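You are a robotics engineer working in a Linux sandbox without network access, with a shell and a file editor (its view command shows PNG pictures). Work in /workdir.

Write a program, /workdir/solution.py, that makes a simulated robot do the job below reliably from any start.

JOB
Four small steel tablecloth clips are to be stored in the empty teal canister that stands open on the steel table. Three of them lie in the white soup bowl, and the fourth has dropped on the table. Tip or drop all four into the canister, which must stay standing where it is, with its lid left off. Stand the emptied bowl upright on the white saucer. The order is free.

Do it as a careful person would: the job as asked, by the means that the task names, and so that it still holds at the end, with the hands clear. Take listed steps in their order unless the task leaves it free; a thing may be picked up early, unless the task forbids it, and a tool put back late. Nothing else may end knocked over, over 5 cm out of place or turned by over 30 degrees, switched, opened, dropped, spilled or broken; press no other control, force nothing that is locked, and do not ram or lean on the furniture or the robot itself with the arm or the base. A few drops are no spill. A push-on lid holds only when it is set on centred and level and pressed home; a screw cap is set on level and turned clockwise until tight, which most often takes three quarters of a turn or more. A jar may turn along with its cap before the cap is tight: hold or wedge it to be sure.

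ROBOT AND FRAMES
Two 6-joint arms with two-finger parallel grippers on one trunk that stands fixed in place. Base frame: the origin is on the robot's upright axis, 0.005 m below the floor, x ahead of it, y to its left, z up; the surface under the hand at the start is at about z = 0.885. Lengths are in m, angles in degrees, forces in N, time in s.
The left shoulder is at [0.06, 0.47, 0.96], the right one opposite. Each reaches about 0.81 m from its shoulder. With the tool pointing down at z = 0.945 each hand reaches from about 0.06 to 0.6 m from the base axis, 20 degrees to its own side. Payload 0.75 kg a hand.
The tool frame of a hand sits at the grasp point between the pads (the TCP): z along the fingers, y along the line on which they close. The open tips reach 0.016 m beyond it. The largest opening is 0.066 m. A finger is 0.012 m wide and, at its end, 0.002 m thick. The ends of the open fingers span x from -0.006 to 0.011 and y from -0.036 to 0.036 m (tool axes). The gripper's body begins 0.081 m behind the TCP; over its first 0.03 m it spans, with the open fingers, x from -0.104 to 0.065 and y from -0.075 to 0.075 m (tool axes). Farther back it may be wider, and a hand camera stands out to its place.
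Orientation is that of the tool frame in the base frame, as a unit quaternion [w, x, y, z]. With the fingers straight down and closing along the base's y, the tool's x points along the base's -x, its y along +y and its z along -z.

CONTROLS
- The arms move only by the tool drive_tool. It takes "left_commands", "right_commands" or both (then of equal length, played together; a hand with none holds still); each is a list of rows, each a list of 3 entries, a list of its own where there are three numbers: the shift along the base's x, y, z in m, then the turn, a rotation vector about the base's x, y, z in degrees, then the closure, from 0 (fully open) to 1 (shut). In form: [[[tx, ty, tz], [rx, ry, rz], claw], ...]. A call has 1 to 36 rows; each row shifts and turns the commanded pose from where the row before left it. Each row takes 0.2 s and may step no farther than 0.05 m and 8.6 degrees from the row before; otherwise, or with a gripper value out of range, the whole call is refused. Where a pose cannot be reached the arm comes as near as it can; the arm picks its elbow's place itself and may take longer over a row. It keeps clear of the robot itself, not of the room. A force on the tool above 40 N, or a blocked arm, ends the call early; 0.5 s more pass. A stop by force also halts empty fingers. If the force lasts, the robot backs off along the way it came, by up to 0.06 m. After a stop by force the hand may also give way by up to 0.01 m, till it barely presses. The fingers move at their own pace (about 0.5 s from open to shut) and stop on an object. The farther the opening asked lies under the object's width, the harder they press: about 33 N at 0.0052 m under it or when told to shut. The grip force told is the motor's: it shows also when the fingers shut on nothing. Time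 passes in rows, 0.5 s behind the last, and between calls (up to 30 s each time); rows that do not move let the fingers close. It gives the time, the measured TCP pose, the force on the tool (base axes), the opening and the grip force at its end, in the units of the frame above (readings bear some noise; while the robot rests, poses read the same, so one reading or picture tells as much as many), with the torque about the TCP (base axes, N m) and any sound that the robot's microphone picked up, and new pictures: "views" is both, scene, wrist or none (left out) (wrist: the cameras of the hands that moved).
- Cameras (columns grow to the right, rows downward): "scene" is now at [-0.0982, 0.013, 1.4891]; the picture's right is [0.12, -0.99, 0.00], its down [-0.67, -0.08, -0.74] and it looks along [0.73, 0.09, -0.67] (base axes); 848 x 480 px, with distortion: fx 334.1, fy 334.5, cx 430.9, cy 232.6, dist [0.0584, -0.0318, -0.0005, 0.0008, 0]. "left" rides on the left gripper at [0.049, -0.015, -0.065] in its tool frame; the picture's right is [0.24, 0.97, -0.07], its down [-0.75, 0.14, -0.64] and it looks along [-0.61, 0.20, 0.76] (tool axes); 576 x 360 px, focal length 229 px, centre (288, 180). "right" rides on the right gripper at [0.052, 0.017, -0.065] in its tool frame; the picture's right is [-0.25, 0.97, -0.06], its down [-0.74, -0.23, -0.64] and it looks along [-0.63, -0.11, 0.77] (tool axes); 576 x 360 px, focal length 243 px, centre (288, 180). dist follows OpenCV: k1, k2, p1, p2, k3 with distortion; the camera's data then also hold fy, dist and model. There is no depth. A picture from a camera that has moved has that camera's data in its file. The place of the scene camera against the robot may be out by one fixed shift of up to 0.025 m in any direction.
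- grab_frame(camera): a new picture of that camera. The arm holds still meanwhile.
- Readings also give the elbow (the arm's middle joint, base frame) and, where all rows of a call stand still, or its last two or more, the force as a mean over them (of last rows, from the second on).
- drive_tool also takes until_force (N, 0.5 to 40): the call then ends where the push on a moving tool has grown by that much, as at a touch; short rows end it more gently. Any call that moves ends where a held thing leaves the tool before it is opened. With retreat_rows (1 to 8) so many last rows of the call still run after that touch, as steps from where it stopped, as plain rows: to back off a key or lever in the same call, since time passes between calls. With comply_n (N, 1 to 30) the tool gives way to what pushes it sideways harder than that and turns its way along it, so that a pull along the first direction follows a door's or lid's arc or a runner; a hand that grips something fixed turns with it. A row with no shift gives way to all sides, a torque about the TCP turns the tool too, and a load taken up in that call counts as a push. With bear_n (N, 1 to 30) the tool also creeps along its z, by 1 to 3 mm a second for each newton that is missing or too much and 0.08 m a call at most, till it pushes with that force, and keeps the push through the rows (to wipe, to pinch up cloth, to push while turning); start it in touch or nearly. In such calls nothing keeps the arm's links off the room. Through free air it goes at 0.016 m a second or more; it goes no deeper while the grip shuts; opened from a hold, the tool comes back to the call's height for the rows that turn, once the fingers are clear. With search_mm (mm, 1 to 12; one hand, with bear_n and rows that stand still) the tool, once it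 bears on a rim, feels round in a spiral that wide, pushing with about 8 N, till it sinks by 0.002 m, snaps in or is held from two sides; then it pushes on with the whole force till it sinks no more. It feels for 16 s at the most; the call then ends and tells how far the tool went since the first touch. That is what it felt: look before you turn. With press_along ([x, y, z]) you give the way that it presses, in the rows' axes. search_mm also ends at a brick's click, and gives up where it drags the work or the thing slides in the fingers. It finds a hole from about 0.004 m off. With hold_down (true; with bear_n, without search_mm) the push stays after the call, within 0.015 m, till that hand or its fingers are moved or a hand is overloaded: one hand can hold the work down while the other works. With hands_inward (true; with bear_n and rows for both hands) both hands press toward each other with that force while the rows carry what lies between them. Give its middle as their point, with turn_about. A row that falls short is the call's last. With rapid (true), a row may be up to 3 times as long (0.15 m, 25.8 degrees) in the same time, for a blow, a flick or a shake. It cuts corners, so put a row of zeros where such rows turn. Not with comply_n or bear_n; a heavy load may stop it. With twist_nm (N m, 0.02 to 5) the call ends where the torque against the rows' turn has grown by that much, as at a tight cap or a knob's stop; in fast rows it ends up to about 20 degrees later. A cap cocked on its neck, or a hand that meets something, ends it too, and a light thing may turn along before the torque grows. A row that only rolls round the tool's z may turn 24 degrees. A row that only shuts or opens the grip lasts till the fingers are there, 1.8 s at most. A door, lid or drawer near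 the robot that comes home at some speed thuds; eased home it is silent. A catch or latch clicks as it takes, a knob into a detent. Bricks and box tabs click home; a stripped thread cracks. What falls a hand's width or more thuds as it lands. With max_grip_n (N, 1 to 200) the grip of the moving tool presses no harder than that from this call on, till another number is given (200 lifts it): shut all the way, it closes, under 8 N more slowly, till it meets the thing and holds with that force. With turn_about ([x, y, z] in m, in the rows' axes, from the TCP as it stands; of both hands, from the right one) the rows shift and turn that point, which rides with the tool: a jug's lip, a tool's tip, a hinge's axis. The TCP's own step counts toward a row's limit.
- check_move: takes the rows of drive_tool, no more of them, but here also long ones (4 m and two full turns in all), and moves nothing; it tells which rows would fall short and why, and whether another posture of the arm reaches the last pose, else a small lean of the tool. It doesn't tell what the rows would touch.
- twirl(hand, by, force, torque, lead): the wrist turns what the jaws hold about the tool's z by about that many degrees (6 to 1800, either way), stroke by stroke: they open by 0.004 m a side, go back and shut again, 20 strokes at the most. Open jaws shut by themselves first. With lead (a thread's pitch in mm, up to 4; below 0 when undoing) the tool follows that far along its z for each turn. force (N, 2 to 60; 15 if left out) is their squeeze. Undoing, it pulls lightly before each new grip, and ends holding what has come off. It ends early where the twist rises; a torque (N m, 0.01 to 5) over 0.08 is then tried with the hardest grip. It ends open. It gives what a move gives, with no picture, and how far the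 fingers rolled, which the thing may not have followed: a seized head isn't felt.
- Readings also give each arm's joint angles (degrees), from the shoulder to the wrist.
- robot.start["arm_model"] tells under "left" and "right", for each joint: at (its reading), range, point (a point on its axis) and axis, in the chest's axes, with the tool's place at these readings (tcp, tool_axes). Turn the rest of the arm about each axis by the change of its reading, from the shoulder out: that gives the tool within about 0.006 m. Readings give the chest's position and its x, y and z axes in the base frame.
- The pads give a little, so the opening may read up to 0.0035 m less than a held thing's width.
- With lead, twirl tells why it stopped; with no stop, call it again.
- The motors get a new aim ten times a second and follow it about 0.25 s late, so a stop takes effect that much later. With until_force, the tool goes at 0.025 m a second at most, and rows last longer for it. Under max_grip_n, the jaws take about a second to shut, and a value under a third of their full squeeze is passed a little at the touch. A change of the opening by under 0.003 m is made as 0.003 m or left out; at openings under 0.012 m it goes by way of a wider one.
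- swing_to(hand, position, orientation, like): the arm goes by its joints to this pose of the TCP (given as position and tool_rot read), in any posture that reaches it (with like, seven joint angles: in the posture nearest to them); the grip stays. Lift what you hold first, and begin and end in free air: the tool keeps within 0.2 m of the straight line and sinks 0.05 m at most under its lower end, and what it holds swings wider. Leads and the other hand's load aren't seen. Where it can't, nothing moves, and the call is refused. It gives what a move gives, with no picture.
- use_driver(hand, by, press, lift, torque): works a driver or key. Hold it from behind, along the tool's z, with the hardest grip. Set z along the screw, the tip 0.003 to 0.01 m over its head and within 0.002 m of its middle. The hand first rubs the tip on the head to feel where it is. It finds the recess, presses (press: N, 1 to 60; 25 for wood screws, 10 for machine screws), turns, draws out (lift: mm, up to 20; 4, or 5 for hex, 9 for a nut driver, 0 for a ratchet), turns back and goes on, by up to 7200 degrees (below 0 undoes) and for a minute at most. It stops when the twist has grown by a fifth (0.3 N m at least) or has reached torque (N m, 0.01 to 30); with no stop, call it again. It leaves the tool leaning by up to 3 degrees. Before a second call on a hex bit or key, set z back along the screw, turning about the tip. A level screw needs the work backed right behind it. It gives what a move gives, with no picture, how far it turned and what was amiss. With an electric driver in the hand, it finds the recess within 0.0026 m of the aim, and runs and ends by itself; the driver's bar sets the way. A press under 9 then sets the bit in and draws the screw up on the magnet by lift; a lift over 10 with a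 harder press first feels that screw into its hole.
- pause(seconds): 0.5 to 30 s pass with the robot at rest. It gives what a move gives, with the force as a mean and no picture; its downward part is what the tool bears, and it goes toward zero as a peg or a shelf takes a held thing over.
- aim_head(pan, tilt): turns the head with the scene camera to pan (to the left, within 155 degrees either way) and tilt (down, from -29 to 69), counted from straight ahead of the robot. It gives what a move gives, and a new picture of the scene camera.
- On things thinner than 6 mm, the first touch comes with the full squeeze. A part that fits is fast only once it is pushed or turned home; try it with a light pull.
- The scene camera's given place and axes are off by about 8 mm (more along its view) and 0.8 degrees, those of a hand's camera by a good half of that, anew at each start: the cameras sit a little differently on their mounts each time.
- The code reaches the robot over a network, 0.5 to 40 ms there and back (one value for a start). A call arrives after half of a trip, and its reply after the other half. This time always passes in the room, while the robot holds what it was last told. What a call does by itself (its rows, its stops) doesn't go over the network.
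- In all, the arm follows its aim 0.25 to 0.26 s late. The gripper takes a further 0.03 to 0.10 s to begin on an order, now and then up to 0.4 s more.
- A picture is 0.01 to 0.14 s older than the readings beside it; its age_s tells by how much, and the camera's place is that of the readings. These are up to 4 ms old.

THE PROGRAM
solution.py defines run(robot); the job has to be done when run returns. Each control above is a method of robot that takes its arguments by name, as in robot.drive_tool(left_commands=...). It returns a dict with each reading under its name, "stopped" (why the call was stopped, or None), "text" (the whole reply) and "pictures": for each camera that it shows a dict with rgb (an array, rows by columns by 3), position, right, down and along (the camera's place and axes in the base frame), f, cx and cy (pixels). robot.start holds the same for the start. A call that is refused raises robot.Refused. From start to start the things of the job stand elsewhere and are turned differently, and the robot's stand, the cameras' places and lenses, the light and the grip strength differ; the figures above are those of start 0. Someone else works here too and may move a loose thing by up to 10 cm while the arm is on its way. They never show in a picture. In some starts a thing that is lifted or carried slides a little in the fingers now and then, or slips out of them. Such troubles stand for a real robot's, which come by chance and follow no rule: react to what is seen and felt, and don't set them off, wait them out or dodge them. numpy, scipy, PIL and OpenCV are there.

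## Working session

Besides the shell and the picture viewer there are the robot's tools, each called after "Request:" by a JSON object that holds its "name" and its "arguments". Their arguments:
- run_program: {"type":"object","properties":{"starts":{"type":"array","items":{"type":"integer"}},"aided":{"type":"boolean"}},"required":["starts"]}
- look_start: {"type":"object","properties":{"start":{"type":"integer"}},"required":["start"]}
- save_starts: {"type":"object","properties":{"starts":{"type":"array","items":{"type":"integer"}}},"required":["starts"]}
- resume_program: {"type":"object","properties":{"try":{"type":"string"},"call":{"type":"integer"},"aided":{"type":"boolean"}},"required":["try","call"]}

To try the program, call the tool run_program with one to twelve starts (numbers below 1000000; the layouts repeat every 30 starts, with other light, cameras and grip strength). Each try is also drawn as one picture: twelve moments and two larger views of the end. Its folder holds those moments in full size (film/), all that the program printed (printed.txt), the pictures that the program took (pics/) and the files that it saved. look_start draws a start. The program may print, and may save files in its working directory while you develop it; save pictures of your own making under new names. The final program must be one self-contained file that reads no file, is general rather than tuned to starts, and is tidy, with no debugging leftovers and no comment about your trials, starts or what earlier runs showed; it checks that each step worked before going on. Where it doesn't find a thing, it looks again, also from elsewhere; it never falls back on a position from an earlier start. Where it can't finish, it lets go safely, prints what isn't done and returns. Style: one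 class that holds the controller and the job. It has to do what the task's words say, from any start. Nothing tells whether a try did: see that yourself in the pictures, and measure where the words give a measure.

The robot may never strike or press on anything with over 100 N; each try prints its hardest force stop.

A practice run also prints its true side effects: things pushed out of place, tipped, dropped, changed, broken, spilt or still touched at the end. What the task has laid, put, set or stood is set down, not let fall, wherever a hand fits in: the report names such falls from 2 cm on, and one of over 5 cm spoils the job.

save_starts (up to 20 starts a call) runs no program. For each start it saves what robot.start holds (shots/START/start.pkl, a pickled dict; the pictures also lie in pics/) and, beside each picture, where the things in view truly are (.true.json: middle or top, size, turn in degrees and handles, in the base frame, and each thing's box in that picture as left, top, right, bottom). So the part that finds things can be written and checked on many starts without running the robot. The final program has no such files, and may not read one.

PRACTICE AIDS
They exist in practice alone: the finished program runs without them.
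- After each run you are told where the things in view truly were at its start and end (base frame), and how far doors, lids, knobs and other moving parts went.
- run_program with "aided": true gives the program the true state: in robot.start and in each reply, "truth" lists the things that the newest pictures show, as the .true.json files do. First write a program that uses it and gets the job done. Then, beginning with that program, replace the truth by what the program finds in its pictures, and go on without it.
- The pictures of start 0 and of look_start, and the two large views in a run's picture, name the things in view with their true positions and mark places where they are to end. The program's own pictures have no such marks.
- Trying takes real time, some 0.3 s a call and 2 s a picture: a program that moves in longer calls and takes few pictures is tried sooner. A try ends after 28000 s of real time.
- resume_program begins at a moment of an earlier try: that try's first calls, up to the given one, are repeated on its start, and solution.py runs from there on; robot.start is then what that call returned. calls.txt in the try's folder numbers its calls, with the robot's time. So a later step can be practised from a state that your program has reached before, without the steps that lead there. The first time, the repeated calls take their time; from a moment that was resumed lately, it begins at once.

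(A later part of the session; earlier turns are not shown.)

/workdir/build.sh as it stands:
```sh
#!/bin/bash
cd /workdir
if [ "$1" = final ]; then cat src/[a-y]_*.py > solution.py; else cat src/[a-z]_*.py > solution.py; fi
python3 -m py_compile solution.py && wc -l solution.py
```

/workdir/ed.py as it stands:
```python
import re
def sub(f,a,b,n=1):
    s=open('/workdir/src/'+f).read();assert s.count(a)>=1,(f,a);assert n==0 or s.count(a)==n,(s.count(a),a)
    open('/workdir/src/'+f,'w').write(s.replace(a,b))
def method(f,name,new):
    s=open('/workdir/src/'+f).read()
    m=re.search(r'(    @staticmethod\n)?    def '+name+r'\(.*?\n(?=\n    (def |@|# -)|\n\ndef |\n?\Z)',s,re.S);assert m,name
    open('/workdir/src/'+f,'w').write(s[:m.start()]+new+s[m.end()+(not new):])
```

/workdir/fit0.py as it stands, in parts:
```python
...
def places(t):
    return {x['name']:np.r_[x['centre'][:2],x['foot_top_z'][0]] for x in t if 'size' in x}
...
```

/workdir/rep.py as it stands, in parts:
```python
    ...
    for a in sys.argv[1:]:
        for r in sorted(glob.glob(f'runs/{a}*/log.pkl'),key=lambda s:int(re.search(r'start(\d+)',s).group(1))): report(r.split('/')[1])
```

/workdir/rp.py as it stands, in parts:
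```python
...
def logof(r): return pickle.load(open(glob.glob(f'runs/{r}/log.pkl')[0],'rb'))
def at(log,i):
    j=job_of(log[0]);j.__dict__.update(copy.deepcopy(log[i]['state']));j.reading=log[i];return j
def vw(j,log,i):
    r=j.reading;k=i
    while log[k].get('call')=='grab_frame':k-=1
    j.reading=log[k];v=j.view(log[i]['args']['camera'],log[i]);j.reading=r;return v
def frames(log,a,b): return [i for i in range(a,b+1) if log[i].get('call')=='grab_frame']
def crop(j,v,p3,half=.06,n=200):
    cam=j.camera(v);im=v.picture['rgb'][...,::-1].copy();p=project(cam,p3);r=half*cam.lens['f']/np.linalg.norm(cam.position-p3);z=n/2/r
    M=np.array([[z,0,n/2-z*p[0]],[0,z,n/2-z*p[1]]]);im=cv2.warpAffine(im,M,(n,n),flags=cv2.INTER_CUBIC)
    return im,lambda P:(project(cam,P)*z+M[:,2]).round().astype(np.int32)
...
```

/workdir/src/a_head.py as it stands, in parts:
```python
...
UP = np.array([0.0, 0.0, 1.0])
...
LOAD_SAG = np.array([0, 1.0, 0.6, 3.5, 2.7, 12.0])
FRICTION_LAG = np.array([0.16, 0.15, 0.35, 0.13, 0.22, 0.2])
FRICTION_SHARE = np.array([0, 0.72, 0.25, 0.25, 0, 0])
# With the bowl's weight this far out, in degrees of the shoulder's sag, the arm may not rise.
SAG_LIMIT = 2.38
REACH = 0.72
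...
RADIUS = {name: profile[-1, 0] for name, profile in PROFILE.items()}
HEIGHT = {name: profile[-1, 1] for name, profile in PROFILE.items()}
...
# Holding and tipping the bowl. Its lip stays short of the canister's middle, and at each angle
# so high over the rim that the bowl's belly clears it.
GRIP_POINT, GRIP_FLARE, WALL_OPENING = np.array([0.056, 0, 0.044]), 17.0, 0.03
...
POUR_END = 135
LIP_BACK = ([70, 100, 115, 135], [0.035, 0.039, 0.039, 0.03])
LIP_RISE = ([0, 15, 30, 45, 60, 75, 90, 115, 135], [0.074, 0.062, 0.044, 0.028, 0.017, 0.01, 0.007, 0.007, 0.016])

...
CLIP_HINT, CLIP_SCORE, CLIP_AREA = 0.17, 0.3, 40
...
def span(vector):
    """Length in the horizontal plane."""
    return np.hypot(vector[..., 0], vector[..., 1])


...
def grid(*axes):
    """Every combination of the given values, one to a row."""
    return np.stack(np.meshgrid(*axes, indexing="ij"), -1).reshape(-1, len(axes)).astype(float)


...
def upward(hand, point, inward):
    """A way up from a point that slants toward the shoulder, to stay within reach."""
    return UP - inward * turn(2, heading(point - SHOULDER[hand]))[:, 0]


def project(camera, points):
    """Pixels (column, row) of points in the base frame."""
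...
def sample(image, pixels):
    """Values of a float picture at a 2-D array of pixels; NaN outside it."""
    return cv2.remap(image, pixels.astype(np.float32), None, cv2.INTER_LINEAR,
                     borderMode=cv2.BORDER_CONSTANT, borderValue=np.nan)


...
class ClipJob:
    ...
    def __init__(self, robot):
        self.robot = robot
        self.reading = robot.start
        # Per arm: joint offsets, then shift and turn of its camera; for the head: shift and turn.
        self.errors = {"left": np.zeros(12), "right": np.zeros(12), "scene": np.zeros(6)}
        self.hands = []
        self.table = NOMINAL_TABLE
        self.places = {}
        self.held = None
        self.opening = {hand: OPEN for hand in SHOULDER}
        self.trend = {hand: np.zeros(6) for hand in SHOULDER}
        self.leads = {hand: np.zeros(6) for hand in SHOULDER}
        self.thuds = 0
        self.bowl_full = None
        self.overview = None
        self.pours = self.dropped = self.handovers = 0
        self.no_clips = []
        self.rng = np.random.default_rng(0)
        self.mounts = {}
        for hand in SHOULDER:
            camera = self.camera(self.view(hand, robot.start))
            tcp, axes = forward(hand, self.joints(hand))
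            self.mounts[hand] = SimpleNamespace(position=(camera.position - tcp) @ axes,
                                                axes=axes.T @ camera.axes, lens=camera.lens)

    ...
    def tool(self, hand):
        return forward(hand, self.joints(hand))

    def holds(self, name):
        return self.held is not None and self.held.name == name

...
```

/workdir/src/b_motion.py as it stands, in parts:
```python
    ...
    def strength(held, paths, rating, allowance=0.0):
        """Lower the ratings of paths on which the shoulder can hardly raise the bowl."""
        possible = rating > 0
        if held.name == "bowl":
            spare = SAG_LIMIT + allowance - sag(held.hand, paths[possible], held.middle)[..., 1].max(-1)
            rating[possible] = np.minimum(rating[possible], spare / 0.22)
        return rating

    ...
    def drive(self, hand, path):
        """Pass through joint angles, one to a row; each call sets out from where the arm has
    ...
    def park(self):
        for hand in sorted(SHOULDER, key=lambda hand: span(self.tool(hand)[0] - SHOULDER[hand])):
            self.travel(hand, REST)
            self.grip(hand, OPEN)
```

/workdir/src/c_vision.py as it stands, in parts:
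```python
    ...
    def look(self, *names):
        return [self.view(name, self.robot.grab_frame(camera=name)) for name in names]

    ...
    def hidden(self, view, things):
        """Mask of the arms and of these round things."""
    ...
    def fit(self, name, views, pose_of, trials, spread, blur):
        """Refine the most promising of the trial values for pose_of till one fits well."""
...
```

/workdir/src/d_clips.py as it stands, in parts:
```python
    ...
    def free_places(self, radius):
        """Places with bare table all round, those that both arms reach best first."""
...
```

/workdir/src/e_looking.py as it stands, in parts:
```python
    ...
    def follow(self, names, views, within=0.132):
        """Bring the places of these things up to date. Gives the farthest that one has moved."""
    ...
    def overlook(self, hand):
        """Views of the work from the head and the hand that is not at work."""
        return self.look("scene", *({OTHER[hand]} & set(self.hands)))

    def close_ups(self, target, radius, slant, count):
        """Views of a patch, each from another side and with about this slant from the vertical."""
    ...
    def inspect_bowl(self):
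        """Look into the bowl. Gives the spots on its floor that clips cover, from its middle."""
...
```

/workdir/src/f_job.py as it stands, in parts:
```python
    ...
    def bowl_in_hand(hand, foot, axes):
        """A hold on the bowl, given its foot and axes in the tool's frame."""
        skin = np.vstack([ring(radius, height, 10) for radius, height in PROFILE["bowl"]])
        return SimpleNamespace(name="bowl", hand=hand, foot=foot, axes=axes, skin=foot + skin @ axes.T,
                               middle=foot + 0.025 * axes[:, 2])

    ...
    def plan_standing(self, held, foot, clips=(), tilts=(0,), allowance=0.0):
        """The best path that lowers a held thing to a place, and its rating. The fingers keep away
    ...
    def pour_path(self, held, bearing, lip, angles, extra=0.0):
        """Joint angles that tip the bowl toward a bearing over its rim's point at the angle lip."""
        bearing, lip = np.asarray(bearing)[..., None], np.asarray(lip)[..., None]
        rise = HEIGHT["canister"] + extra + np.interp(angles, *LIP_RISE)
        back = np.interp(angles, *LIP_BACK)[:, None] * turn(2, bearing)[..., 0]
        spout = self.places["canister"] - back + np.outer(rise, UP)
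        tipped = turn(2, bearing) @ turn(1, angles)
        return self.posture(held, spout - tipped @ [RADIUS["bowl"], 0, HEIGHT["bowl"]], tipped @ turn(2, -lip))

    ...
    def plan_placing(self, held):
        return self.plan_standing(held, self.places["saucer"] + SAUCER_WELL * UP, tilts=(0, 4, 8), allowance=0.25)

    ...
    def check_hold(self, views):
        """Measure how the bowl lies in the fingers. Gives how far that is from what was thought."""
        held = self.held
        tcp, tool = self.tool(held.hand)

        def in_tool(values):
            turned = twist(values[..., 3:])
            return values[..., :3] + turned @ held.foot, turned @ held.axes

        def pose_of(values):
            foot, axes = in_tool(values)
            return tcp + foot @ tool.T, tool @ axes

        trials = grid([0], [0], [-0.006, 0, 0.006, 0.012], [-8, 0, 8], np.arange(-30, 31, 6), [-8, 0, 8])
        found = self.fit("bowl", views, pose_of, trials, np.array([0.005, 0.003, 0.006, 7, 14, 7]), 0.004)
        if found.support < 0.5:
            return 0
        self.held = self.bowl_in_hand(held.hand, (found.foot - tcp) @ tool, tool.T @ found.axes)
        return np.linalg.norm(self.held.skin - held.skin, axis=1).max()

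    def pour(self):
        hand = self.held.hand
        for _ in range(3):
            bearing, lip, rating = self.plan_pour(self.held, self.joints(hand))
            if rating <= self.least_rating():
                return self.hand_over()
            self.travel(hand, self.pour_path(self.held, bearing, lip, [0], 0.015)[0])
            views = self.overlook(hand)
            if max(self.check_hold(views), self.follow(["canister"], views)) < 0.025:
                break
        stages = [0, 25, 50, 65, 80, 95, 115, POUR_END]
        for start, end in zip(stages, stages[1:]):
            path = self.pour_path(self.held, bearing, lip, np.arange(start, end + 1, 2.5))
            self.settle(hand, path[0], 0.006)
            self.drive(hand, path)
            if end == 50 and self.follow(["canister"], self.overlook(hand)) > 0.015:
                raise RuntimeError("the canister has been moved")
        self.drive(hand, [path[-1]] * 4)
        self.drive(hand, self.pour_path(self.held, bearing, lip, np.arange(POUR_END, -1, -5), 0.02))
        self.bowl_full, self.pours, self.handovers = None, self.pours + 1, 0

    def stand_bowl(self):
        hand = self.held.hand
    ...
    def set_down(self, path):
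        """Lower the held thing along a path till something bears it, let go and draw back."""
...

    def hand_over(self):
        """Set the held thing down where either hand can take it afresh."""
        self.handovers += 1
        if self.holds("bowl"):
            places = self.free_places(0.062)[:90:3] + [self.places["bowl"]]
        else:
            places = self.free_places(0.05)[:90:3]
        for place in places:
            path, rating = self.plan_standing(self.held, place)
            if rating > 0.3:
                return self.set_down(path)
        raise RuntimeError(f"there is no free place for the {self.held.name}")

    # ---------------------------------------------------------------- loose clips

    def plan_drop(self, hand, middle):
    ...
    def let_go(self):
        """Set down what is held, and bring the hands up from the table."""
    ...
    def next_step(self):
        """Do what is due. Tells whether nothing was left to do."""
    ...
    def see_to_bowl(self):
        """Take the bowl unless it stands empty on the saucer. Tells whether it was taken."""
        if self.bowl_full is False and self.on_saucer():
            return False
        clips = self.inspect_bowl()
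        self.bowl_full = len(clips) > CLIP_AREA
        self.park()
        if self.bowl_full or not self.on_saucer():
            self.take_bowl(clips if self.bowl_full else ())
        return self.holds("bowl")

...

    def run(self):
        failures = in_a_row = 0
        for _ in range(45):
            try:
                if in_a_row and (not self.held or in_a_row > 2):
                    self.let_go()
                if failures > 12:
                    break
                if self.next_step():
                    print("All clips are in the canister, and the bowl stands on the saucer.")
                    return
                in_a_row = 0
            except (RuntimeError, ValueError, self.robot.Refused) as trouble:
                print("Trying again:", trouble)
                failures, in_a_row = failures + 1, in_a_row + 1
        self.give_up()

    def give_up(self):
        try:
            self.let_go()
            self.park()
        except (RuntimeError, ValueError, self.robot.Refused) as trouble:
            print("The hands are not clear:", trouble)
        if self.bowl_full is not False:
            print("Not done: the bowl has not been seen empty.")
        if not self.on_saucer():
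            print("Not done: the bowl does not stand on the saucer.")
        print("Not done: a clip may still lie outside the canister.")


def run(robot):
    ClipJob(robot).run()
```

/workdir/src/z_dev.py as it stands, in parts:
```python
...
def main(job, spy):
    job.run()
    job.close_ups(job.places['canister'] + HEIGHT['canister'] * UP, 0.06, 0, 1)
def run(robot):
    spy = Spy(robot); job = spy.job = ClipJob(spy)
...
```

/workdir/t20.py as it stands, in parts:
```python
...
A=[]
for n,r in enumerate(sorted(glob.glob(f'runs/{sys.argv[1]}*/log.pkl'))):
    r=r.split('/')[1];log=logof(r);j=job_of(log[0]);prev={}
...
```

```bash
cd /workdir && python3 - <<'E'
from ed import *
sub('a_head.py','FRICTION_LAG = np.array([0.16, 0.15, 0.35, 0.13, 0.22, 0.2])\nFRICTION_SHARE = np.array([0, 0.72, 0.25, 0.25, 0, 0])','FRICTION_LAG = np.array([0.15, 0.33, 0.32, 0.1, 0.17, 0.14])\nFRICTION_SHARE = np.array([0, 0.52, 0.12, 0.25, 0, 0])')
sub('a_head.py','''# With the bowl's weight this far out, in degrees of the shoulder's sag, the arm may not rise.
SAG_LIMIT = 2.38''','''# The arm may not rise with the bowl beyond this sag of the shoulder or with a straighter elbow.
SAG_LIMIT, ELBOW_LIMIT = 2.38, 38''')
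sub('a_head.py','''# so high over the rim that the bowl's belly clears it.''','''# so high over the rim that the bowl's belly clears it. It comes in from the shoulder's side.''')
sub('a_head.py','''[0.074, 0.062, 0.044, 0.028, 0.017, 0.01, 0.007, 0.007, 0.016])''','''[0.08, 0.068, 0.05, 0.03, 0.017, 0.01, 0.007, 0.007, 0.016])
LIP_APPROACH = ([0, 45], [0.06, 0])''')
sub('b_motion.py','''on which the shoulder can hardly raise the bowl''','''on which the arm can hardly raise the bowl''')
sub('b_motion.py','''            rating[possible] = np.minimum(rating[possible], spare / 0.22)
''','''            bend = paths[possible][..., 2].min(-1) - ELBOW_LIMIT
            rating[possible] = np.minimum(rating[possible], allowance + np.minimum(spare / 0.22, bend / 16))
''')
sub('b_motion.py','SAG_LIMIT + allowance - sag','SAG_LIMIT - sag')
sub('f_job.py','allowance=0.25','allowance=1.1')
sub('f_job.py','''        spout = self.places["canister"] - back + np.outer(rise, UP)
''','''        spout = self.places["canister"] - back + np.outer(rise, UP)
        spout += upward(held.hand, self.places["canister"], np.interp(angles, *LIP_APPROACH)[:, None]) - UP
''')
sub('f_job.py','''        trials = grid([0], [0], [-0.006, 0, 0.006, 0.012], [-8, 0, 8], np.arange(-30, 31, 6), [-8, 0, 8])
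        found = self.fit("bowl", views, pose_of, trials, np.array([0.005, 0.003, 0.006, 7, 14, 7]), 0.004)
        if found.support < 0.5:
            return 0
        self.held = self.bowl_in_hand(held.hand, (found.foot - tcp) @ tool, tool.T @ found.axes)
        return np.linalg.norm(self.held.skin - held.skin, axis=1).max()
''','''        trials = grid([0], [0], [-0.006, 0, 0.006, 0.012], [-8, 0, 8], np.arange(-30, 31, 6), [-8, 0, 8])
        for most_turn, least_support in ((0, 0.55), (12, 0.48), (30, 0.6)):
            likely = trials[np.abs(trials[:, 3:]).max(1) <= most_turn]
            found = self.fit("bowl", views, pose_of, likely, np.array([0.005, 0.003, 0.006, 7, 14, 7]), 0.004)
            if found.support > least_support:
                self.held = self.bowl_in_hand(held.hand, (found.foot - tcp) @ tool, tool.T @ found.axes)
                break
        return np.linalg.norm(self.held.skin - held.skin, axis=1).max()
''')
sub('f_job.py','''        """Measure how the bowl lies in the fingers. Gives how far that is from what was thought."""''','''        """Measure how the bowl lies in the fingers, trying small slides first. Gives how far it slid."""''')
sub('f_job.py','''        self.drive(hand, self.pour_path(self.held, bearing, lip, np.arange(POUR_END, -1, -5), 0.02))
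        self.bowl_full, self.pours, self.handovers = None, self.pours + 1, 0
''','''        self.bowl_full, self.pours, self.handovers = None, self.pours + 1, 0
        self.drive(hand, self.pour_path(self.held, bearing, lip, np.arange(POUR_END, -1, -5), 0.018))
''')
E
./build.sh; cat off.py | head -30; python3 t14.py 0; echo; python3 t14.py .07
```

```text
1431 solution.py
import glob,time
from dev import *
np.set_printoptions(linewidth=200,suppress=True)
exec(''.join(open(f).read() for f in sorted(glob.glob('/workdir/src/[a-y]_*.py'))))
def job_of(start): return ClipJob(SimpleNamespace(start=start))
def view_of(j,o,n): j.reading=o; return j.view(n,o)
def truth_places(t): return {x['name'].split()[-1]:np.r_[x['centre'][:2],x['foot_top_z'][0]] for x in t if 'size' in x}
4 r 38 take 0.92 pour 160 195 0.47 place 0.91
10 r -38 take 0.89 pour 340 165 0.36 place 0.91
17 r -20 take 0.92 RELAY[ 0.39 -0.04] l 30 take 0.9 pour 40 180 0.88 place 0.88
23 r 38 take 0.92 pour 150 195 0.46 place 0.9
28 r 20 take 0.92 RELAY[ 0.35 -0.07] l 30 take 0.89 pour 40 180 0.87 place 0.91
29 r 46 take 0.7 pour 140 165 0.91 place 0.45

4 bowl [ 0.48 -0.17] r 38 take 0.92 pour 160 195 0.47 place 0.91
15 saucer [ 0.74 -0.13] r 20 take 0.94 pour 130 195 0.31 RELAY[ 0.38 -0.17] r 20 take 0.93 RELAY[ 0.38 -0.17] r 46 take 0.66 place 0.07
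17 bowl [ 0.57 -0.1 ] r 20 take 0.91 RELAY[ 0.39 -0.04] l 30 take 0.9 pour 40 180 0.88 place 0.88
26 canister [0.47 0.04] r 38 take 0.92 pour 140 195 0.45 place 0.9
29 saucer [0.61 0.11] r 20 take 0.93 pour 140 195 0.54 RELAY[ 0.32 -0.14] l 38 take 0.68 place 0.88
```

```bash
cd /workdir && cat > can.py <<'E'
from rp import *
import re
ims=[]
for r in sorted(glob.glob(f'runs/{sys.argv[1]}*/log.pkl'),key=lambda s:int(re.search(r'start(\d+)',s).group(1))):
    r=r.split('/')[1];log=logof(r);i=frames(log,1,len(log)-1)[-1];j=at(log,i);v=vw(j,log,i)
    im,pr=crop(j,v,j.places['canister']+.1*UP,.075,280);im=np.uint8(255*(im/255)**.6);cv2.putText(im,r,(2,12),0,.45,(0,0,255));ims.append(im)
ims+=[ims[0]*0]*(-len(ims)%4)
cv2.imwrite('v/a.png',np.vstack([np.hstack(ims[k:k+4]) for k in range(0,len(ims),4)]))
E
python3 can.py 012
```

```text
(no output)
```

View /workdir/v/a.png

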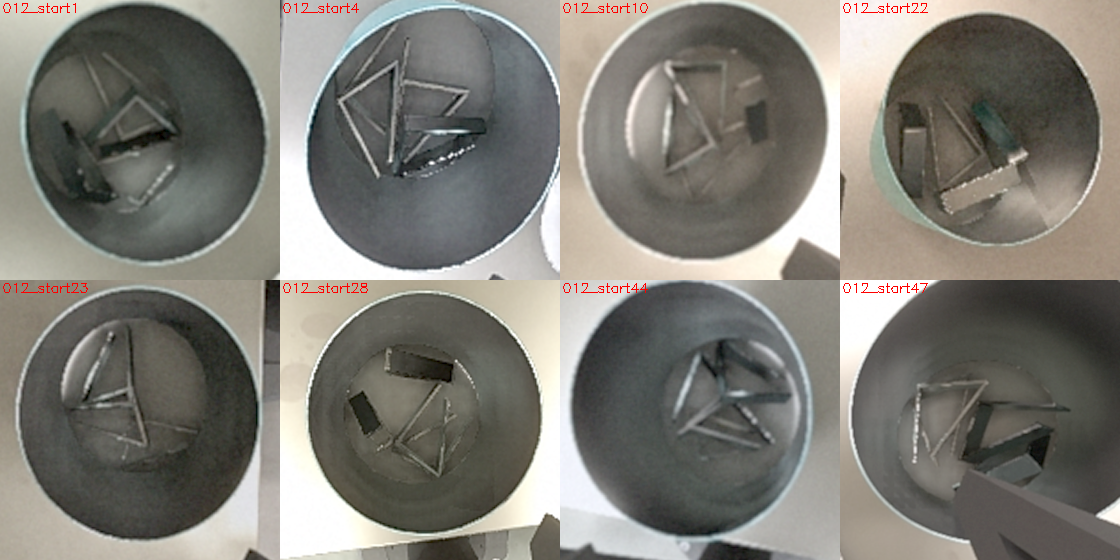

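```bash
cd /workdir && python3 - <<'E'
from ed import *
method('e_looking.py','inspect_bowl','''    def look_into(self, name):
        """The square millimetres that clips cover on the floor of the bowl or the canister, as
        spots from its middle. Steel is darker than the one and lighter than the other."""
        view, = self.close_ups(self.places[name] + (HEIGHT[name] - 0.017) * UP, RADIUS[name] + 0.013, 0, 1)
        if self.follow([name], [view] + self.look("scene")) > 0.02:
            raise RuntimeError(f"the {name} has been moved")
        camera, foot = self.camera(view), self.places[name]
        steps = np.arange(-0.07, 0.07, 0.001)
        cells = grid(steps, steps, [0.02]).reshape(len(steps), -1, 3)
        grey = np.float32(view.picture["rgb"]).mean(-1) / 255
        grey[self.hidden(view, {"canister"} - {name})] = np.nan
        shade = np.log(sample(grey, project(camera, foot + cells)) + 0.05) * (1 if name == "bowl" else -1)
        rays = camera.position - foot - cells
        at_rim = cells + rays * (HEIGHT[name] - cells[..., 2:]) / rays[..., 2:]
        inside = (span(at_rim) < RADIUS[name] - 0.008) & (span(cells) < RADIUS[name]) & np.isfinite(shade)
        if inside[span(cells) < 0.045].mean() < 0.55:
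            raise RuntimeError(f"too little of the {name}'s inside is in view")
        shade = np.where(inside, shade, -9).astype(np.float32)
        lines = cv2.morphologyEx(shade, cv2.MORPH_BLACKHAT, cv2.getStructuringElement(cv2.MORPH_ELLIPSE, (13, 13)))
        self.park()
        return cells[inside & (lines > 0.3)]
''')
sub('f_job.py','''        clips = self.inspect_bowl()
        self.bowl_full = len(clips) > CLIP_AREA
        self.park()
''','''        clips = self.look_into("bowl")
        self.bowl_full = len(clips) > CLIP_AREA
''')
method('f_job.py','hand_over','''    def hand_over(self):
        """Set the held thing down where either hand can take it afresh."""
        self.handovers += 1
        if self.holds("bowl"):
            self.check_hold(self.overlook(self.held.hand))
            places = self.free_places(0.062)[:90:3] + [self.places["bowl"]]
        else:
            places = self.free_places(0.05)[:90:3]
        for least in (0.3, 0):
            for place in places:
                path, rating = self.plan_standing(self.held, place)
                if rating > least:
                    return self.set_down(path)
        raise RuntimeError(f"there is no free place for the {self.held.name}")
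''')
s=open('src/f_job.py').read()
a=s.index('    def run(self):');b=s.index('    def give_up')
s=s[:a]+'''    def run(self):
        failures = in_a_row = 0
        for _ in range(45):
            try:
                if in_a_row and (not self.held or in_a_row % 3 == 0):
                    self.let_go()
                if self.next_step():
                    return self.finish()
                in_a_row = 0
            except self.troubles as trouble:
                print("Trying again:", trouble)
                failures, in_a_row = failures + 1, in_a_row + 1
                if failures > 14:
                    break
        self.give_up()

    def finish(self):
        print("The bowl stands empty on the saucer, and no clip is to be seen on the table.")
        try:
            if len(self.look_into("canister")) < CLIP_AREA:
                print("Not confirmed: no clips show in the canister.")
        except self.troubles as trouble:
            print("Not confirmed:", trouble)
            self.withdraw()

    def withdraw(self):
        try:
            self.let_go()
            self.park()
        except self.troubles as trouble:
            print("The hands are not clear:", trouble)

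'''+s[b:]
open('src/f_job.py','w').write(s)
sub('f_job.py','''    def give_up(self):
        try:
            self.let_go()
            self.park()
        except (RuntimeError, ValueError, self.robot.Refused) as trouble:
            print("The hands are not clear:", trouble)
''','''    def give_up(self):
        self.withdraw()
''')
sub('a_head.py','''        self.robot = robot
''','''        self.robot = robot
        self.troubles = (RuntimeError, ValueError, robot.Refused)
''')
sub('z_dev.py','''    job.close_ups(job.places['canister'] + HEIGHT['canister'] * UP, 0.06, 0, 1)
''','')
sub('z_dev.py','inspect_bowl','look_into')
E
grep -n inspect_bowl *.py src/*.py | grep -v '^solution' | cut -c1-80; ./build.sh; python3 -c "import solution"
```

```text
1445 solution.py
```

```bash
cd /workdir && sed -i 's/SimpleNamespace(start=start)/SimpleNamespace(start=start,Refused=KeyError)/' off.py
```

```text
(no output)
```

Request:
{"name": "run_program", "arguments": {"starts": [64,70,83,88,66,67,69,72,78,79,80,81]}}

```text
start 64: the program ran to its end; ended at 308 s after 149 calls; force stops 0; side effects: none; picture: runs/013_start64/film.png
truly, at the start (base frame, m): tablecloth clip middle [0.459, -0.136, 0.905], turned -145.0 degrees; canister middle [0.33, 0.112, 0.948], turned 162.0 degrees; tablecloth clip middle [0.478, -0.106, 0.897], turned -63.0 degrees; tablecloth clip middle [0.449, -0.107, 0.895], turned -176.0 degrees; tablecloth clip middle [0.452, 0.206, 0.887], turned 75.0 degrees; soup bowl middle [0.456, -0.107, 0.909], turned -93.0 degrees; saucer middle [0.508, 0.072, 0.888], turned 9.0 degrees; napkin middle [0.448, -0.397, 0.881], its own corners [[0.287, -0.188, 0.882], [0.243, -0.549, 0.881], [0.6, -0.599, 0.881], [0.644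, -0.238, 0.882]], 100% lying open; stained napkin middle [0.492, 0.571, 0.881], its own corners [[0.271, 0.684, 0.881], [0.374, 0.353, 0.881], [0.713, 0.456, 0.881], [0.609, 0.794, 0.882]], 99% lying open
truly, at the end (base frame, m): canister middle [0.332, 0.111, 0.948], turned 163.0 degrees; soup bowl middle [0.51, 0.072, 0.918], turned -3.0 degrees; saucer middle [0.508, 0.072, 0.888], turned 9.0 degrees; napkin middle [0.448, -0.397, 0.881], its own corners [[0.287, -0.188, 0.882], [0.243, -0.549, 0.881], [0.6, -0.599, 0.881], [0.644, -0.238, 0.882]], 100% lying open; stained napkin middle [0.492, 0.571, 0.881], its own corners [[0.271, 0.684, 0.881], [0.374, 0.353, 0.881], [0.713, 0.456, 0.881], [0.609, 0.794, 0.882]], 99% lying open
truly, parts that move: iron heat dial turns from 0 (shut) to 270 (open) degrees: 0 at the start, 0 to 0 on the way, 0 at the end
The bowl stands empty on the saucer, and no clip is to be seen on the table.
Not confirmed: too little of the canister's inside is in view

start 70: the program ran to its end; ended at 272 s after 133 calls; force stops 0; side effects: none; picture: runs/013_start70/film.png
truly, at the start (base frame, m): tablecloth clip middle [0.514, -0.198, 0.906], turned 168.0 degrees; canister middle [0.378, 0.102, 0.956], turned -85.0 degrees; tablecloth clip middle [0.502, -0.165, 0.915], turned -52.0 degrees; tablecloth clip middle [0.516, -0.165, 0.903], turned 20.0 degrees; tablecloth clip middle [0.494, 0.111, 0.895], turned 97.0 degrees; soup bowl middle [0.511, -0.176, 0.917], turned -87.0 degrees; saucer middle [0.659, -0.134, 0.896], turned 178.0 degrees; stained napkin middle [0.475, 0.502, 0.889], its own corners [[0.243, 0.591, 0.889], [0.381, 0.272, 0.889], [0.707, 0.411, 0.889], [0.568, 0.736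, 0.89]], 99% lying open; napkin middle [0.533, -0.466, 0.889], its own corners [[0.351, -0.275, 0.89], [0.346, -0.638, 0.889], [0.706, -0.65, 0.889], [0.712, -0.286, 0.889]], 100% lying open
truly, at the end (base frame, m): tablecloth clip middle [0.386, 0.073, 0.899], turned 32.0 degrees; canister middle [0.377, 0.103, 0.956], turned -85.0 degrees; tablecloth clip middle [0.399, 0.098, 0.912], turned -149.0 degrees; tablecloth clip middle [0.374, 0.1, 0.9], turned -79.0 degrees; tablecloth clip middle [0.381, 0.1, 0.919], turned -64.0 degrees; soup bowl middle [0.661, -0.134, 0.926], turned 173.0 degrees; saucer middle [0.659, -0.134, 0.896], turned 178.0 degrees; stained napkin middle [0.475, 0.502, 0.889], its own corners [[0.243, 0.591, 0.889], [0.381, 0.272, 0.889], [0.707, 0.411, 0.889], [0.568, 0.736, 0.89]], 99% lying open; napkin middle [0.533, -0.466, 0.889], its own corners [[0.351, -0.275, 0.89], [0.346, -0.638, 0.889], [0.706, -0.65, 0.889], [0.712, -0.286, 0.889]], 100% lying open
The bowl stands empty on the saucer, and no clip is to be seen on the table.

start 83: the program ran to its end; ended at 324 s after 152 calls; force stops 0; side effects: none; picture: runs/013_start83/film.png
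truly, at the start (base frame, m): tablecloth clip middle [0.491, -0.171, 0.884], turned -127.0 degrees; canister middle [0.37, 0.101, 0.938], turned 111.0 degrees; tablecloth clip middle [0.483, -0.141, 0.896], turned -89.0 degrees; tablecloth clip middle [0.502, -0.143, 0.884], turned -7.0 degrees; tablecloth clip middle [0.492, 0.257, 0.876], turned 136.0 degrees; soup bowl middle [0.486, -0.15, 0.899], turned -94.0 degrees; saucer middle [0.637, -0.095, 0.878], turned -5.0 degrees; stained napkin middle [0.535, 0.527, 0.871], its own corners [[0.316, 0.644, 0.871], [0.413, 0.311, 0.871], [0.754, 0.408, 0.871], [0.656, 0.747, 0.872]], 99% lying open
truly, at the end (base frame, m): canister middle [0.37, 0.101, 0.938], turned 111.0 degrees; soup bowl middle [0.636, -0.09, 0.908], turned -107.0 degrees; saucer middle [0.637, -0.095, 0.878], turned -5.0 degrees; napkin middle [0.473, -0.44, 0.871], its own corners [[0.316, -0.228, 0.872], [0.266, -0.588, 0.871], [0.622, -0.644, 0.871], [0.672, -0.284, 0.871]], 100% lying open; stained napkin middle [0.535, 0.527, 0.871], its own corners [[0.316, 0.644, 0.871], [0.413, 0.311, 0.871], [0.754, 0.408, 0.871], [0.656, 0.747, 0.872]], 99% lying open
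truly, parts that move: iron heat dial turns from 0 (shut) to 270 (open) degrees: 0 at the start, 0 to 0 on the way, 0 at the end
The bowl stands empty on the saucer, and no clip is to be seen on the table.
Not confirmed: too little of the canister's inside is in view

start 88: the program ran to its end; ended at 365 s after 173 calls; force stops 0; side effects: none; picture: runs/013_start88/film.png
truly, at the start (base frame, m): tablecloth clip middle [0.512, -0.067, 0.911], turned -111.0 degrees; canister middle [0.371, 0.101, 0.942], turned -77.0 degrees; tablecloth clip middle [0.534, -0.043, 0.903], turned -53.0 degrees; tablecloth clip middle [0.516, -0.041, 0.889], turned 152.0 degrees; tablecloth clip middle [0.396, 0.255, 0.881], turned -60.0 degrees; soup bowl middle [0.513, -0.048, 0.904], turned -83.0 degrees; saucer middle [0.619, 0.075, 0.883], turned -83.0 degrees; napkin middle [0.551, -0.336, 0.875], its own corners [[0.359, -0.156, 0.877], [0.374, -0.519, 0.876], [0.734, -0.51, 0.876], [0.719, -0.147, 0.876]], 100% lying open
truly, at the end (base frame, m): tablecloth clip middle [0.35, 0.075, 0.904], turned 53.0 degrees; canister middle [0.372, 0.103, 0.942], turned -77.0 degrees; tablecloth clip middle [0.401, 0.095, 0.885], turned -54.0 degrees; tablecloth clip middle [0.347, 0.1, 0.887], turned -94.0 degrees; tablecloth clip middle [0.376, 0.103, 0.9], turned -147.0 degrees; soup bowl middle [0.625, 0.075, 0.913], turned -54.0 degrees; saucer middle [0.619, 0.075, 0.883], turned -83.0 degrees; stained napkin middle [0.439, 0.627, 0.876], its own corners [[0.204, 0.703, 0.875], [0.358, 0.392, 0.875], [0.676, 0.549, 0.876], [0.52, 0.865, 0.877]], 99% lying open; napkin middle [0.551, -0.336, 0.875], its own corners [[0.359, -0.156, 0.877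], [0.374, -0.519, 0.876], [0.734, -0.51, 0.876], [0.719, -0.147, 0.876]], 100% lying open; lid middle [0.608, 0.345, 0.897], turned -83.0 degrees
The bowl stands empty on the saucer, and no clip is to be seen on the table.

start 66: the program ran to its end; ended at 283 s after 144 calls; force stops 0; side effects: none; picture: runs/013_start66/film.png
truly, at the start (base frame, m): tablecloth clip middle [0.453, -0.33, 0.924], turned -125.0 degrees; canister middle [0.347, -0.157, 0.956], turned 152.0 degrees; tablecloth clip middle [0.487, -0.317, 0.916], turned -59.0 degrees; tablecloth clip middle [0.461, -0.326, 0.903], turned -135.0 degrees; tablecloth clip middle [0.514, -0.052, 0.895], turned -176.0 degrees; soup bowl middle [0.459, -0.313, 0.917], turned -95.0 degrees; saucer middle [0.627, -0.249, 0.896], turned -109.0 degrees; stained napkin middle [0.525, 0.363, 0.889], its own corners [[0.31, 0.486, 0.889], [0.398, 0.15, 0.889], [0.741, 0.239, 0.889], [0.653, 0.58, 0.89]], 99% lying open
truly, at the end (base frame, m): canister middle [0.345, -0.156, 0.956], turned 152.0 degrees; soup bowl middle [0.63, -0.248, 0.926], turned -48.0 degrees; saucer middle [0.627, -0.249, 0.896], turned -109.0 degrees; napkin middle [0.437, -0.602, 0.889], its own corners [[0.286, -0.386, 0.89], [0.226, -0.745, 0.889], [0.581, -0.81, 0.889], [0.641, -0.452, 0.889]], 100% lying open; stained napkin middle [0.525, 0.363, 0.889], its own corners [[0.31, 0.486, 0.889], [0.398, 0.15, 0.889], [0.741, 0.239, 0.889], [0.653, 0.58, 0.89]], 99% lying open
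The bowl stands empty on the saucer, and no clip is to be seen on the table.

start 67: the program ran to its end; ended at 282 s after 136 calls; force stops 0; side effects: none; picture: runs/013_start67/film.png
truly, at the start (base frame, m): tablecloth clip middle [0.47, -0.253, 0.89], turned -108.0 degrees; canister middle [0.448, -0.053, 0.943], turned 166.0 degrees; tablecloth clip middle [0.448, -0.248, 0.901], turned -59.0 degrees; tablecloth clip middle [0.476, -0.222, 0.89], turned 3.0 degrees; tablecloth clip middle [0.398, 0.078, 0.882], turned -10.0 degrees; soup bowl middle [0.461, -0.238, 0.905], turned -95.0 degrees; saucer middle [0.636, -0.125, 0.884], turned -7.0 degrees; stained napkin middle [0.531, 0.437, 0.877], its own corners [[0.316, 0.561, 0.877], [0.402, 0.225, 0.877], [0.746, 0.312, 0.877], [0.659, 0.654, 0.878]], 99% lying open; napkin middle [0.439, -0.528, 0.876], its own corners [[0.289, -0.311, 0.878], [0.228, -0.669, 0.877], [0.582, -0.736, 0.877], [0.643, -0.378, 0.877]], 100% lying open
truly, at the end (base frame, m): canister middle [0.448, -0.053, 0.943], turned 165.0 degrees; soup bowl middle [0.639, -0.123, 0.914], turned -133.0 degrees; saucer middle [0.636, -0.125, 0.884], turned -7.0 degrees; napkin middle [0.439, -0.528, 0.876], its own corners [[0.289, -0.311, 0.878], [0.228, -0.669, 0.877], [0.582, -0.736, 0.877], [0.643, -0.378, 0.877]], 100% lying open; stained napkin middle [0.531, 0.437, 0.877], its own corners [[0.316, 0.561, 0.877], [0.402, 0.225, 0.877], [0.746, 0.312, 0.877], [0.659, 0.654, 0.878]], 99% lying open
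The bowl stands empty on the saucer, and no clip is to be seen on the table.

start 69: the program ran to its end; ended at 175 s after 114 calls; force stops 1, the hardest at 40 N; side effects: used soup bowl is still touched; picture: runs/013_start69/film.png
truly, at the start (base frame, m): tablecloth clip middle [0.535, 0.112, 0.917], turned -119.0 degrees; canister middle [0.404, 0.271, 0.948], turned 94.0 degrees; tablecloth clip middle [0.562, 0.132, 0.909], turned -65.0 degrees; tablecloth clip middle [0.534, 0.131, 0.895], turned 51.0 degrees; tablecloth clip middle [0.518, 0.397, 0.887], turned 61.0 degrees; soup bowl middle [0.54, 0.13, 0.91], turned -95.0 degrees; saucer middle [0.72, 0.253, 0.889], turned -87.0 degrees
truly, at the end (base frame, m): tablecloth clip middle [0.413, 0.24, 0.905], turned -161.0 degrees; canister middle [0.403, 0.27, 0.948], turned 93.0 degrees; tablecloth clip middle [0.39, 0.27, 0.891], turned 26.0 degrees; tablecloth clip middle [0.41, 0.275, 0.891], turned -161.0 degrees; tablecloth clip middle [0.518, 0.397, 0.887], turned 61.0 degrees; soup bowl middle [0.713, 0.278, 0.975], turned -100.0 degrees; saucer middle [0.72, 0.253, 0.889], turned -87.0 degrees; wine cork middle [0.72, 0.376, 0.902], turned -95.0 degrees; lid middle [0.71, 0.498, 0.903], turned -95.0 degrees; glass cloth middle [0.924, 0.35, 0.884], its own corners [[0.821, 0.449, 0.882], [0.819, 0.443, 0.884], [0.827, 0.444, 0.885], [0.83, 0.446, 0.887]], 26% lying open; glass cloth middle [0.904, 0.101, 0.884], its own corners [[0.801, 0.2, 0.882], [0.799, 0.194, 0.884], [0.807, 0.194, 0.885], [0.81, 0.197, 0.887]], 26% lying open; glass cloth middle [0.944, 0.599, 0.884], its own corners [[0.841, 0.698, 0.882], [0.839, 0.692, 0.884], [0.847, 0.693, 0.885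], [0.85, 0.696, 0.887]], 26% lying open; napkin middle [0.521, -0.16, 0.881], its own corners [[0.368, 0.055, 0.883], [0.312, -0.304, 0.882], [0.667, -0.366, 0.882], [0.723, -0.007, 0.882]], 100% lying open
Trying again: the bowl does not come to rest at the right height
Trying again: stopped in row 3 (left hand): the force on the tool passed its limit at 40 N (the readings are from after the stop); the commanded pose is now the measured one
Trying again: there is no free place for the bowl
Trying again: there is no free place for the bowl
Trying again: there is no free place for the bowl
Trying again: there is no free place for the bowl
Trying again: there is no free place for the bowl
Trying again: there is no free place for the bowl
Trying again: there is no free place for the bowl
Trying again: there is no free place for the bowl
Trying again: there is no free place for the bowl
Trying again: there is no free place for the bowl
Trying again: there is no free place for the bowl
Trying again: there is no free place for the bowl
Trying again: there is no free place for the bowl
The hands are not clear: there is no free place for the bowl
Not done: the bowl has not been seen empty.
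Not done: the bowl does not stand on the saucer.
Not done: a clip may still lie outside the canister.

start 72: the program ran to its end; ended at 312 s after 150 calls; force stops 0; side effects: none; picture: runs/013_start72/film.png
truly, at the start (base frame, m): tablecloth clip middle [0.485, 0.019, 0.915], turned -135.0 degrees; canister middle [0.402, 0.195, 0.95], turned -69.0 degrees; tablecloth clip middle [0.501, 0.059, 0.912], turned -28.0 degrees; tablecloth clip middle [0.474, 0.048, 0.898], turned 67.0 degrees; tablecloth clip middle [0.463, 0.308, 0.89], turned -122.0 degrees; soup bowl middle [0.48, 0.048, 0.912], turned -89.0 degrees; saucer middle [0.635, 0.173, 0.891], turned 9.0 degrees; napkin middle [0.488, -0.242, 0.883], its own corners [[0.316, -0.042, 0.885], [0.293, -0.405, 0.884], [0.652, -0.434, 0.884], [0.675, -0.072, 0.884]], 100% lying open
truly, at the end (base frame, m): tablecloth clip middle [0.387, 0.167, 0.914], turned 175.0 degrees; canister middle [0.403, 0.196, 0.95], turned -70.0 degrees; tablecloth clip middle [0.421, 0.215, 0.892], turned -45.0 degrees; tablecloth clip middle [0.398, 0.191, 0.909], turned 138.0 degrees; tablecloth clip middle [0.402, 0.209, 0.91], turned 141.0 degrees; soup bowl middle [0.645, 0.173, 0.921], turned -84.0 degrees; saucer middle [0.635, 0.173, 0.891], turned 9.0 degrees; lid middle [0.616, 0.43, 0.905], turned -89.0 degrees; napkin middle [0.488, -0.242, 0.883], its own corners [[0.316, -0.042, 0.885], [0.293, -0.405, 0.884], [0.652, -0.434, 0.884], [0.675, -0.072, 0.884]], 100% lying open; stained napkin middle [0.478, 0.727, 0.884], its own corners [[0.251, 0.827, 0.884], [0.372, 0.503, 0.884], [0.705, 0.625, 0.884], [0.583, 0.956, 0.885]], 99% lying open
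The bowl stands empty on the saucer, and no clip is to be seen on the table.

start 78: the program ran to its end; ended at 351 s after 168 calls; force stops 5, the hardest at 40 N; side effects: none; picture: runs/013_start78/film.png
truly, at the start (base frame, m): tablecloth clip middle [0.574, -0.282, 0.91], turned -103.0 degrees; canister middle [0.435, -0.017, 0.949], turned -164.0 degrees; tablecloth clip middle [0.551, -0.246, 0.922], turned -125.0 degrees; tablecloth clip middle [0.558, -0.267, 0.897], turned 13.0 degrees; tablecloth clip middle [0.35, 0.135, 0.889], turned -30.0 degrees; soup bowl middle [0.558, -0.265, 0.91], turned -84.0 degrees; saucer middle [0.698, -0.172, 0.89], turned -170.0 degrees; stained napkin middle [0.489, 0.411, 0.883], its own corners [[0.253, 0.488, 0.882], [0.406, 0.177, 0.882], [0.725, 0.332, 0.883], [0.57, 0.649, 0.884]], 99% lying open
truly, at the end (base frame, m): canister middle [0.435, -0.017, 0.949], turned -164.0 degrees; soup bowl middle [0.7, -0.172, 0.919], turned -155.0 degrees; saucer middle [0.698, -0.172, 0.89], turned -170.0 degrees; stained napkin middle [0.489, 0.411, 0.883], its own corners [[0.253, 0.488, 0.882], [0.406, 0.177, 0.882], [0.725, 0.332, 0.883], [0.57, 0.649, 0.884]], 99% lying open; napkin middle [0.595, -0.553, 0.882], its own corners [[0.404, -0.371, 0.884], [0.417, -0.735, 0.883], [0.777, -0.728, 0.882], [0.764, -0.365, 0.883]], 100% lying open
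Trying again: stopped in row 2 (right hand): the force on the tool passed its limit at 40 N (the readings are from after the stop); the commanded pose is now the measured one
Trying again: stopped in row 8 (right hand): the force on the tool passed its limit at 40 N (the readings are from after the stop); the commanded pose is now the measured one
The bowl stands empty on the saucer, and no clip is to be seen on the table.
Not confirmed: too little of the canister's inside is in view

start 79: the program ran to its end; ended at 306 s after 147 calls; force stops 0; side effects: none; picture: runs/013_start79/film.png
truly, at the start (base frame, m): tablecloth clip middle [0.446, -0.236, 0.899], turned -144.0 degrees; canister middle [0.301, 0.019, 0.939], turned 132.0 degrees; tablecloth clip middle [0.469, -0.203, 0.891], turned -61.0 degrees; tablecloth clip middle [0.44, -0.205, 0.886], turned -95.0 degrees; tablecloth clip middle [0.471, 0.092, 0.878], turned -35.0 degrees; soup bowl middle [0.446, -0.205, 0.9], turned -90.0 degrees; saucer middle [0.566, -0.095, 0.879], turned -90.0 degrees; stained napkin middle [0.45, 0.474, 0.873], its own corners [[0.224, 0.576, 0.872], [0.342, 0.25, 0.872], [0.676, 0.37, 0.872], [0.557, 0.702, 0.873]], 99% lying open
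truly, at the end (base frame, m): tablecloth clip middle [0.3, 0.042, 0.882], turned 46.0 degrees; canister middle [0.303, 0.018, 0.939], turned 132.0 degrees; tablecloth clip middle [0.291, 0.053, 0.901], turned 50.0 degrees; tablecloth clip middle [0.309, 0.004, 0.882], turned -152.0 degrees; tablecloth clip middle [0.287, 0.009, 0.894], turned 34.0 degrees; soup bowl middle [0.568, -0.095, 0.909], turned -48.0 degrees; saucer middle [0.566, -0.095, 0.879], turned -90.0 degrees; stained napkin middle [0.45, 0.474, 0.873], its own corners [[0.224, 0.576, 0.872], [0.342, 0.25, 0.872], [0.676, 0.37, 0.872], [0.557, 0.702, 0.873]], 99% lying open; napkin middle [0.451, -0.496, 0.872], its own corners [[0.281, -0.294, 0.874], [0.254, -0.657, 0.872], [0.613, -0.689, 0.872], [0.64, -0.327, 0.873]], 100% lying open
truly, parts that move: iron heat dial turns from 0 (shut) to 270 (open) degrees: 0 at the start, 0 to 0 on the way, 0 at the end
The bowl stands empty on the saucer, and no clip is to be seen on the table.

start 80: the program ran to its end; ended at 300 s after 143 calls; force stops 0; side effects: none; picture: runs/013_start80/film.png
truly, at the start (base frame, m): tablecloth clip middle [0.46, -0.135, 0.903], turned -123.0 degrees; canister middle [0.37, 0.085, 0.938], turned -16.0 degrees; tablecloth clip middle [0.488, -0.115, 0.899], turned -61.0 degrees; tablecloth clip middle [0.459, -0.118, 0.886], turned 148.0 degrees; tablecloth clip middle [0.449, 0.293, 0.878], turned 30.0 degrees; soup bowl middle [0.465, -0.118, 0.9], turned -93.0 degrees; saucer middle [0.635, -0.099, 0.879], turned 83.0 degrees; stained napkin middle [0.51, 0.56, 0.872], its own corners [[0.291, 0.675, 0.872], [0.389, 0.343, 0.872], [0.73, 0.442, 0.872], [0.63, 0.781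, 0.873]], 99% lying open
truly, at the end (base frame, m): tablecloth clip middle [0.338, 0.069, 0.882], turned -99.0 degrees; canister middle [0.369, 0.086, 0.938], turned -16.0 degrees; tablecloth clip middle [0.387, 0.081, 0.882], turned 80.0 degrees; tablecloth clip middle [0.36, 0.103, 0.891], turned 112.0 degrees; tablecloth clip middle [0.383, 0.068, 0.908], turned -6.0 degrees; soup bowl middle [0.638, -0.1, 0.909], turned -36.0 degrees; saucer middle [0.635, -0.099, 0.879], turned 83.0 degrees; napkin middle [0.454, -0.408, 0.871], its own corners [[0.295, -0.197, 0.873], [0.247, -0.557, 0.872], [0.604, -0.611, 0.872], [0.652, -0.251, 0.872]], 100% lying open; stained napkin middle [0.51, 0.56, 0.872], its own corners [[0.291, 0.675, 0.872], [0.389, 0.343, 0.872], [0.73, 0.442, 0.872], [0.63, 0.781, 0.873]], 99% lying open
The bowl stands empty on the saucer, and no clip is to be seen on the table.

start 81: the program ran to its end; ended at 378 s after 184 calls; force stops 0; side effects: none; picture: runs/013_start81/film.png
truly, at the start (base frame, m): tablecloth clip middle [0.448, -0.2, 0.911], turned -161.0 degrees; canister middle [0.35, 0.004, 0.952], turned -55.0 degrees; tablecloth clip middle [0.436, -0.198, 0.902], turned -64.0 degrees; tablecloth clip middle [0.43, -0.206, 0.899], turned -57.0 degrees; tablecloth clip middle [0.419, 0.22, 0.891], turned 21.0 degrees; soup bowl middle [0.436, -0.205, 0.913], turned -91.0 degrees; saucer middle [0.599, -0.094, 0.892], turned -85.0 degrees; stained napkin middle [0.453, 0.474, 0.886], its own corners [[0.229, 0.58, 0.885], [0.341, 0.252, 0.885], [0.677, 0.365, 0.885], [0.565, 0.699, 0.886]], 99% lying open
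truly, at the end (base frame, m): tablecloth clip middle [0.34, -0.007, 0.895], turned 3.0 degrees; canister middle [0.35, 0.004, 0.952], turned -55.0 degrees; tablecloth clip middle [0.354, 0.032, 0.895], turned 139.0 degrees; tablecloth clip middle [0.348, -0.004, 0.908], turned 56.0 degrees; tablecloth clip middle [0.338, 0.01, 0.908], turned -106.0 degrees; soup bowl middle [0.602, -0.095, 0.922], turned -150.0 degrees; saucer middle [0.599, -0.094, 0.892], turned -85.0 degrees; napkin middle [0.436, -0.496, 0.885], its own corners [[0.269, -0.291, 0.887], [0.236, -0.653, 0.885], [0.594, -0.693, 0.885], [0.628, -0.331, 0.886]], 100% lying open; stained napkin middle [0.453, 0.474, 0.886], its own corners [[0.229, 0.58, 0.885], [0.341, 0.252, 0.885], [0.677, 0.365, 0.885], [0.565, 0.699, 0.886]], 99% lying open
Trying again: the bowl slipped out of the fingers
Trying again: the bowl slipped out of the fingers
The bowl stands empty on the saucer, and no clip is to be seen on the table.
```

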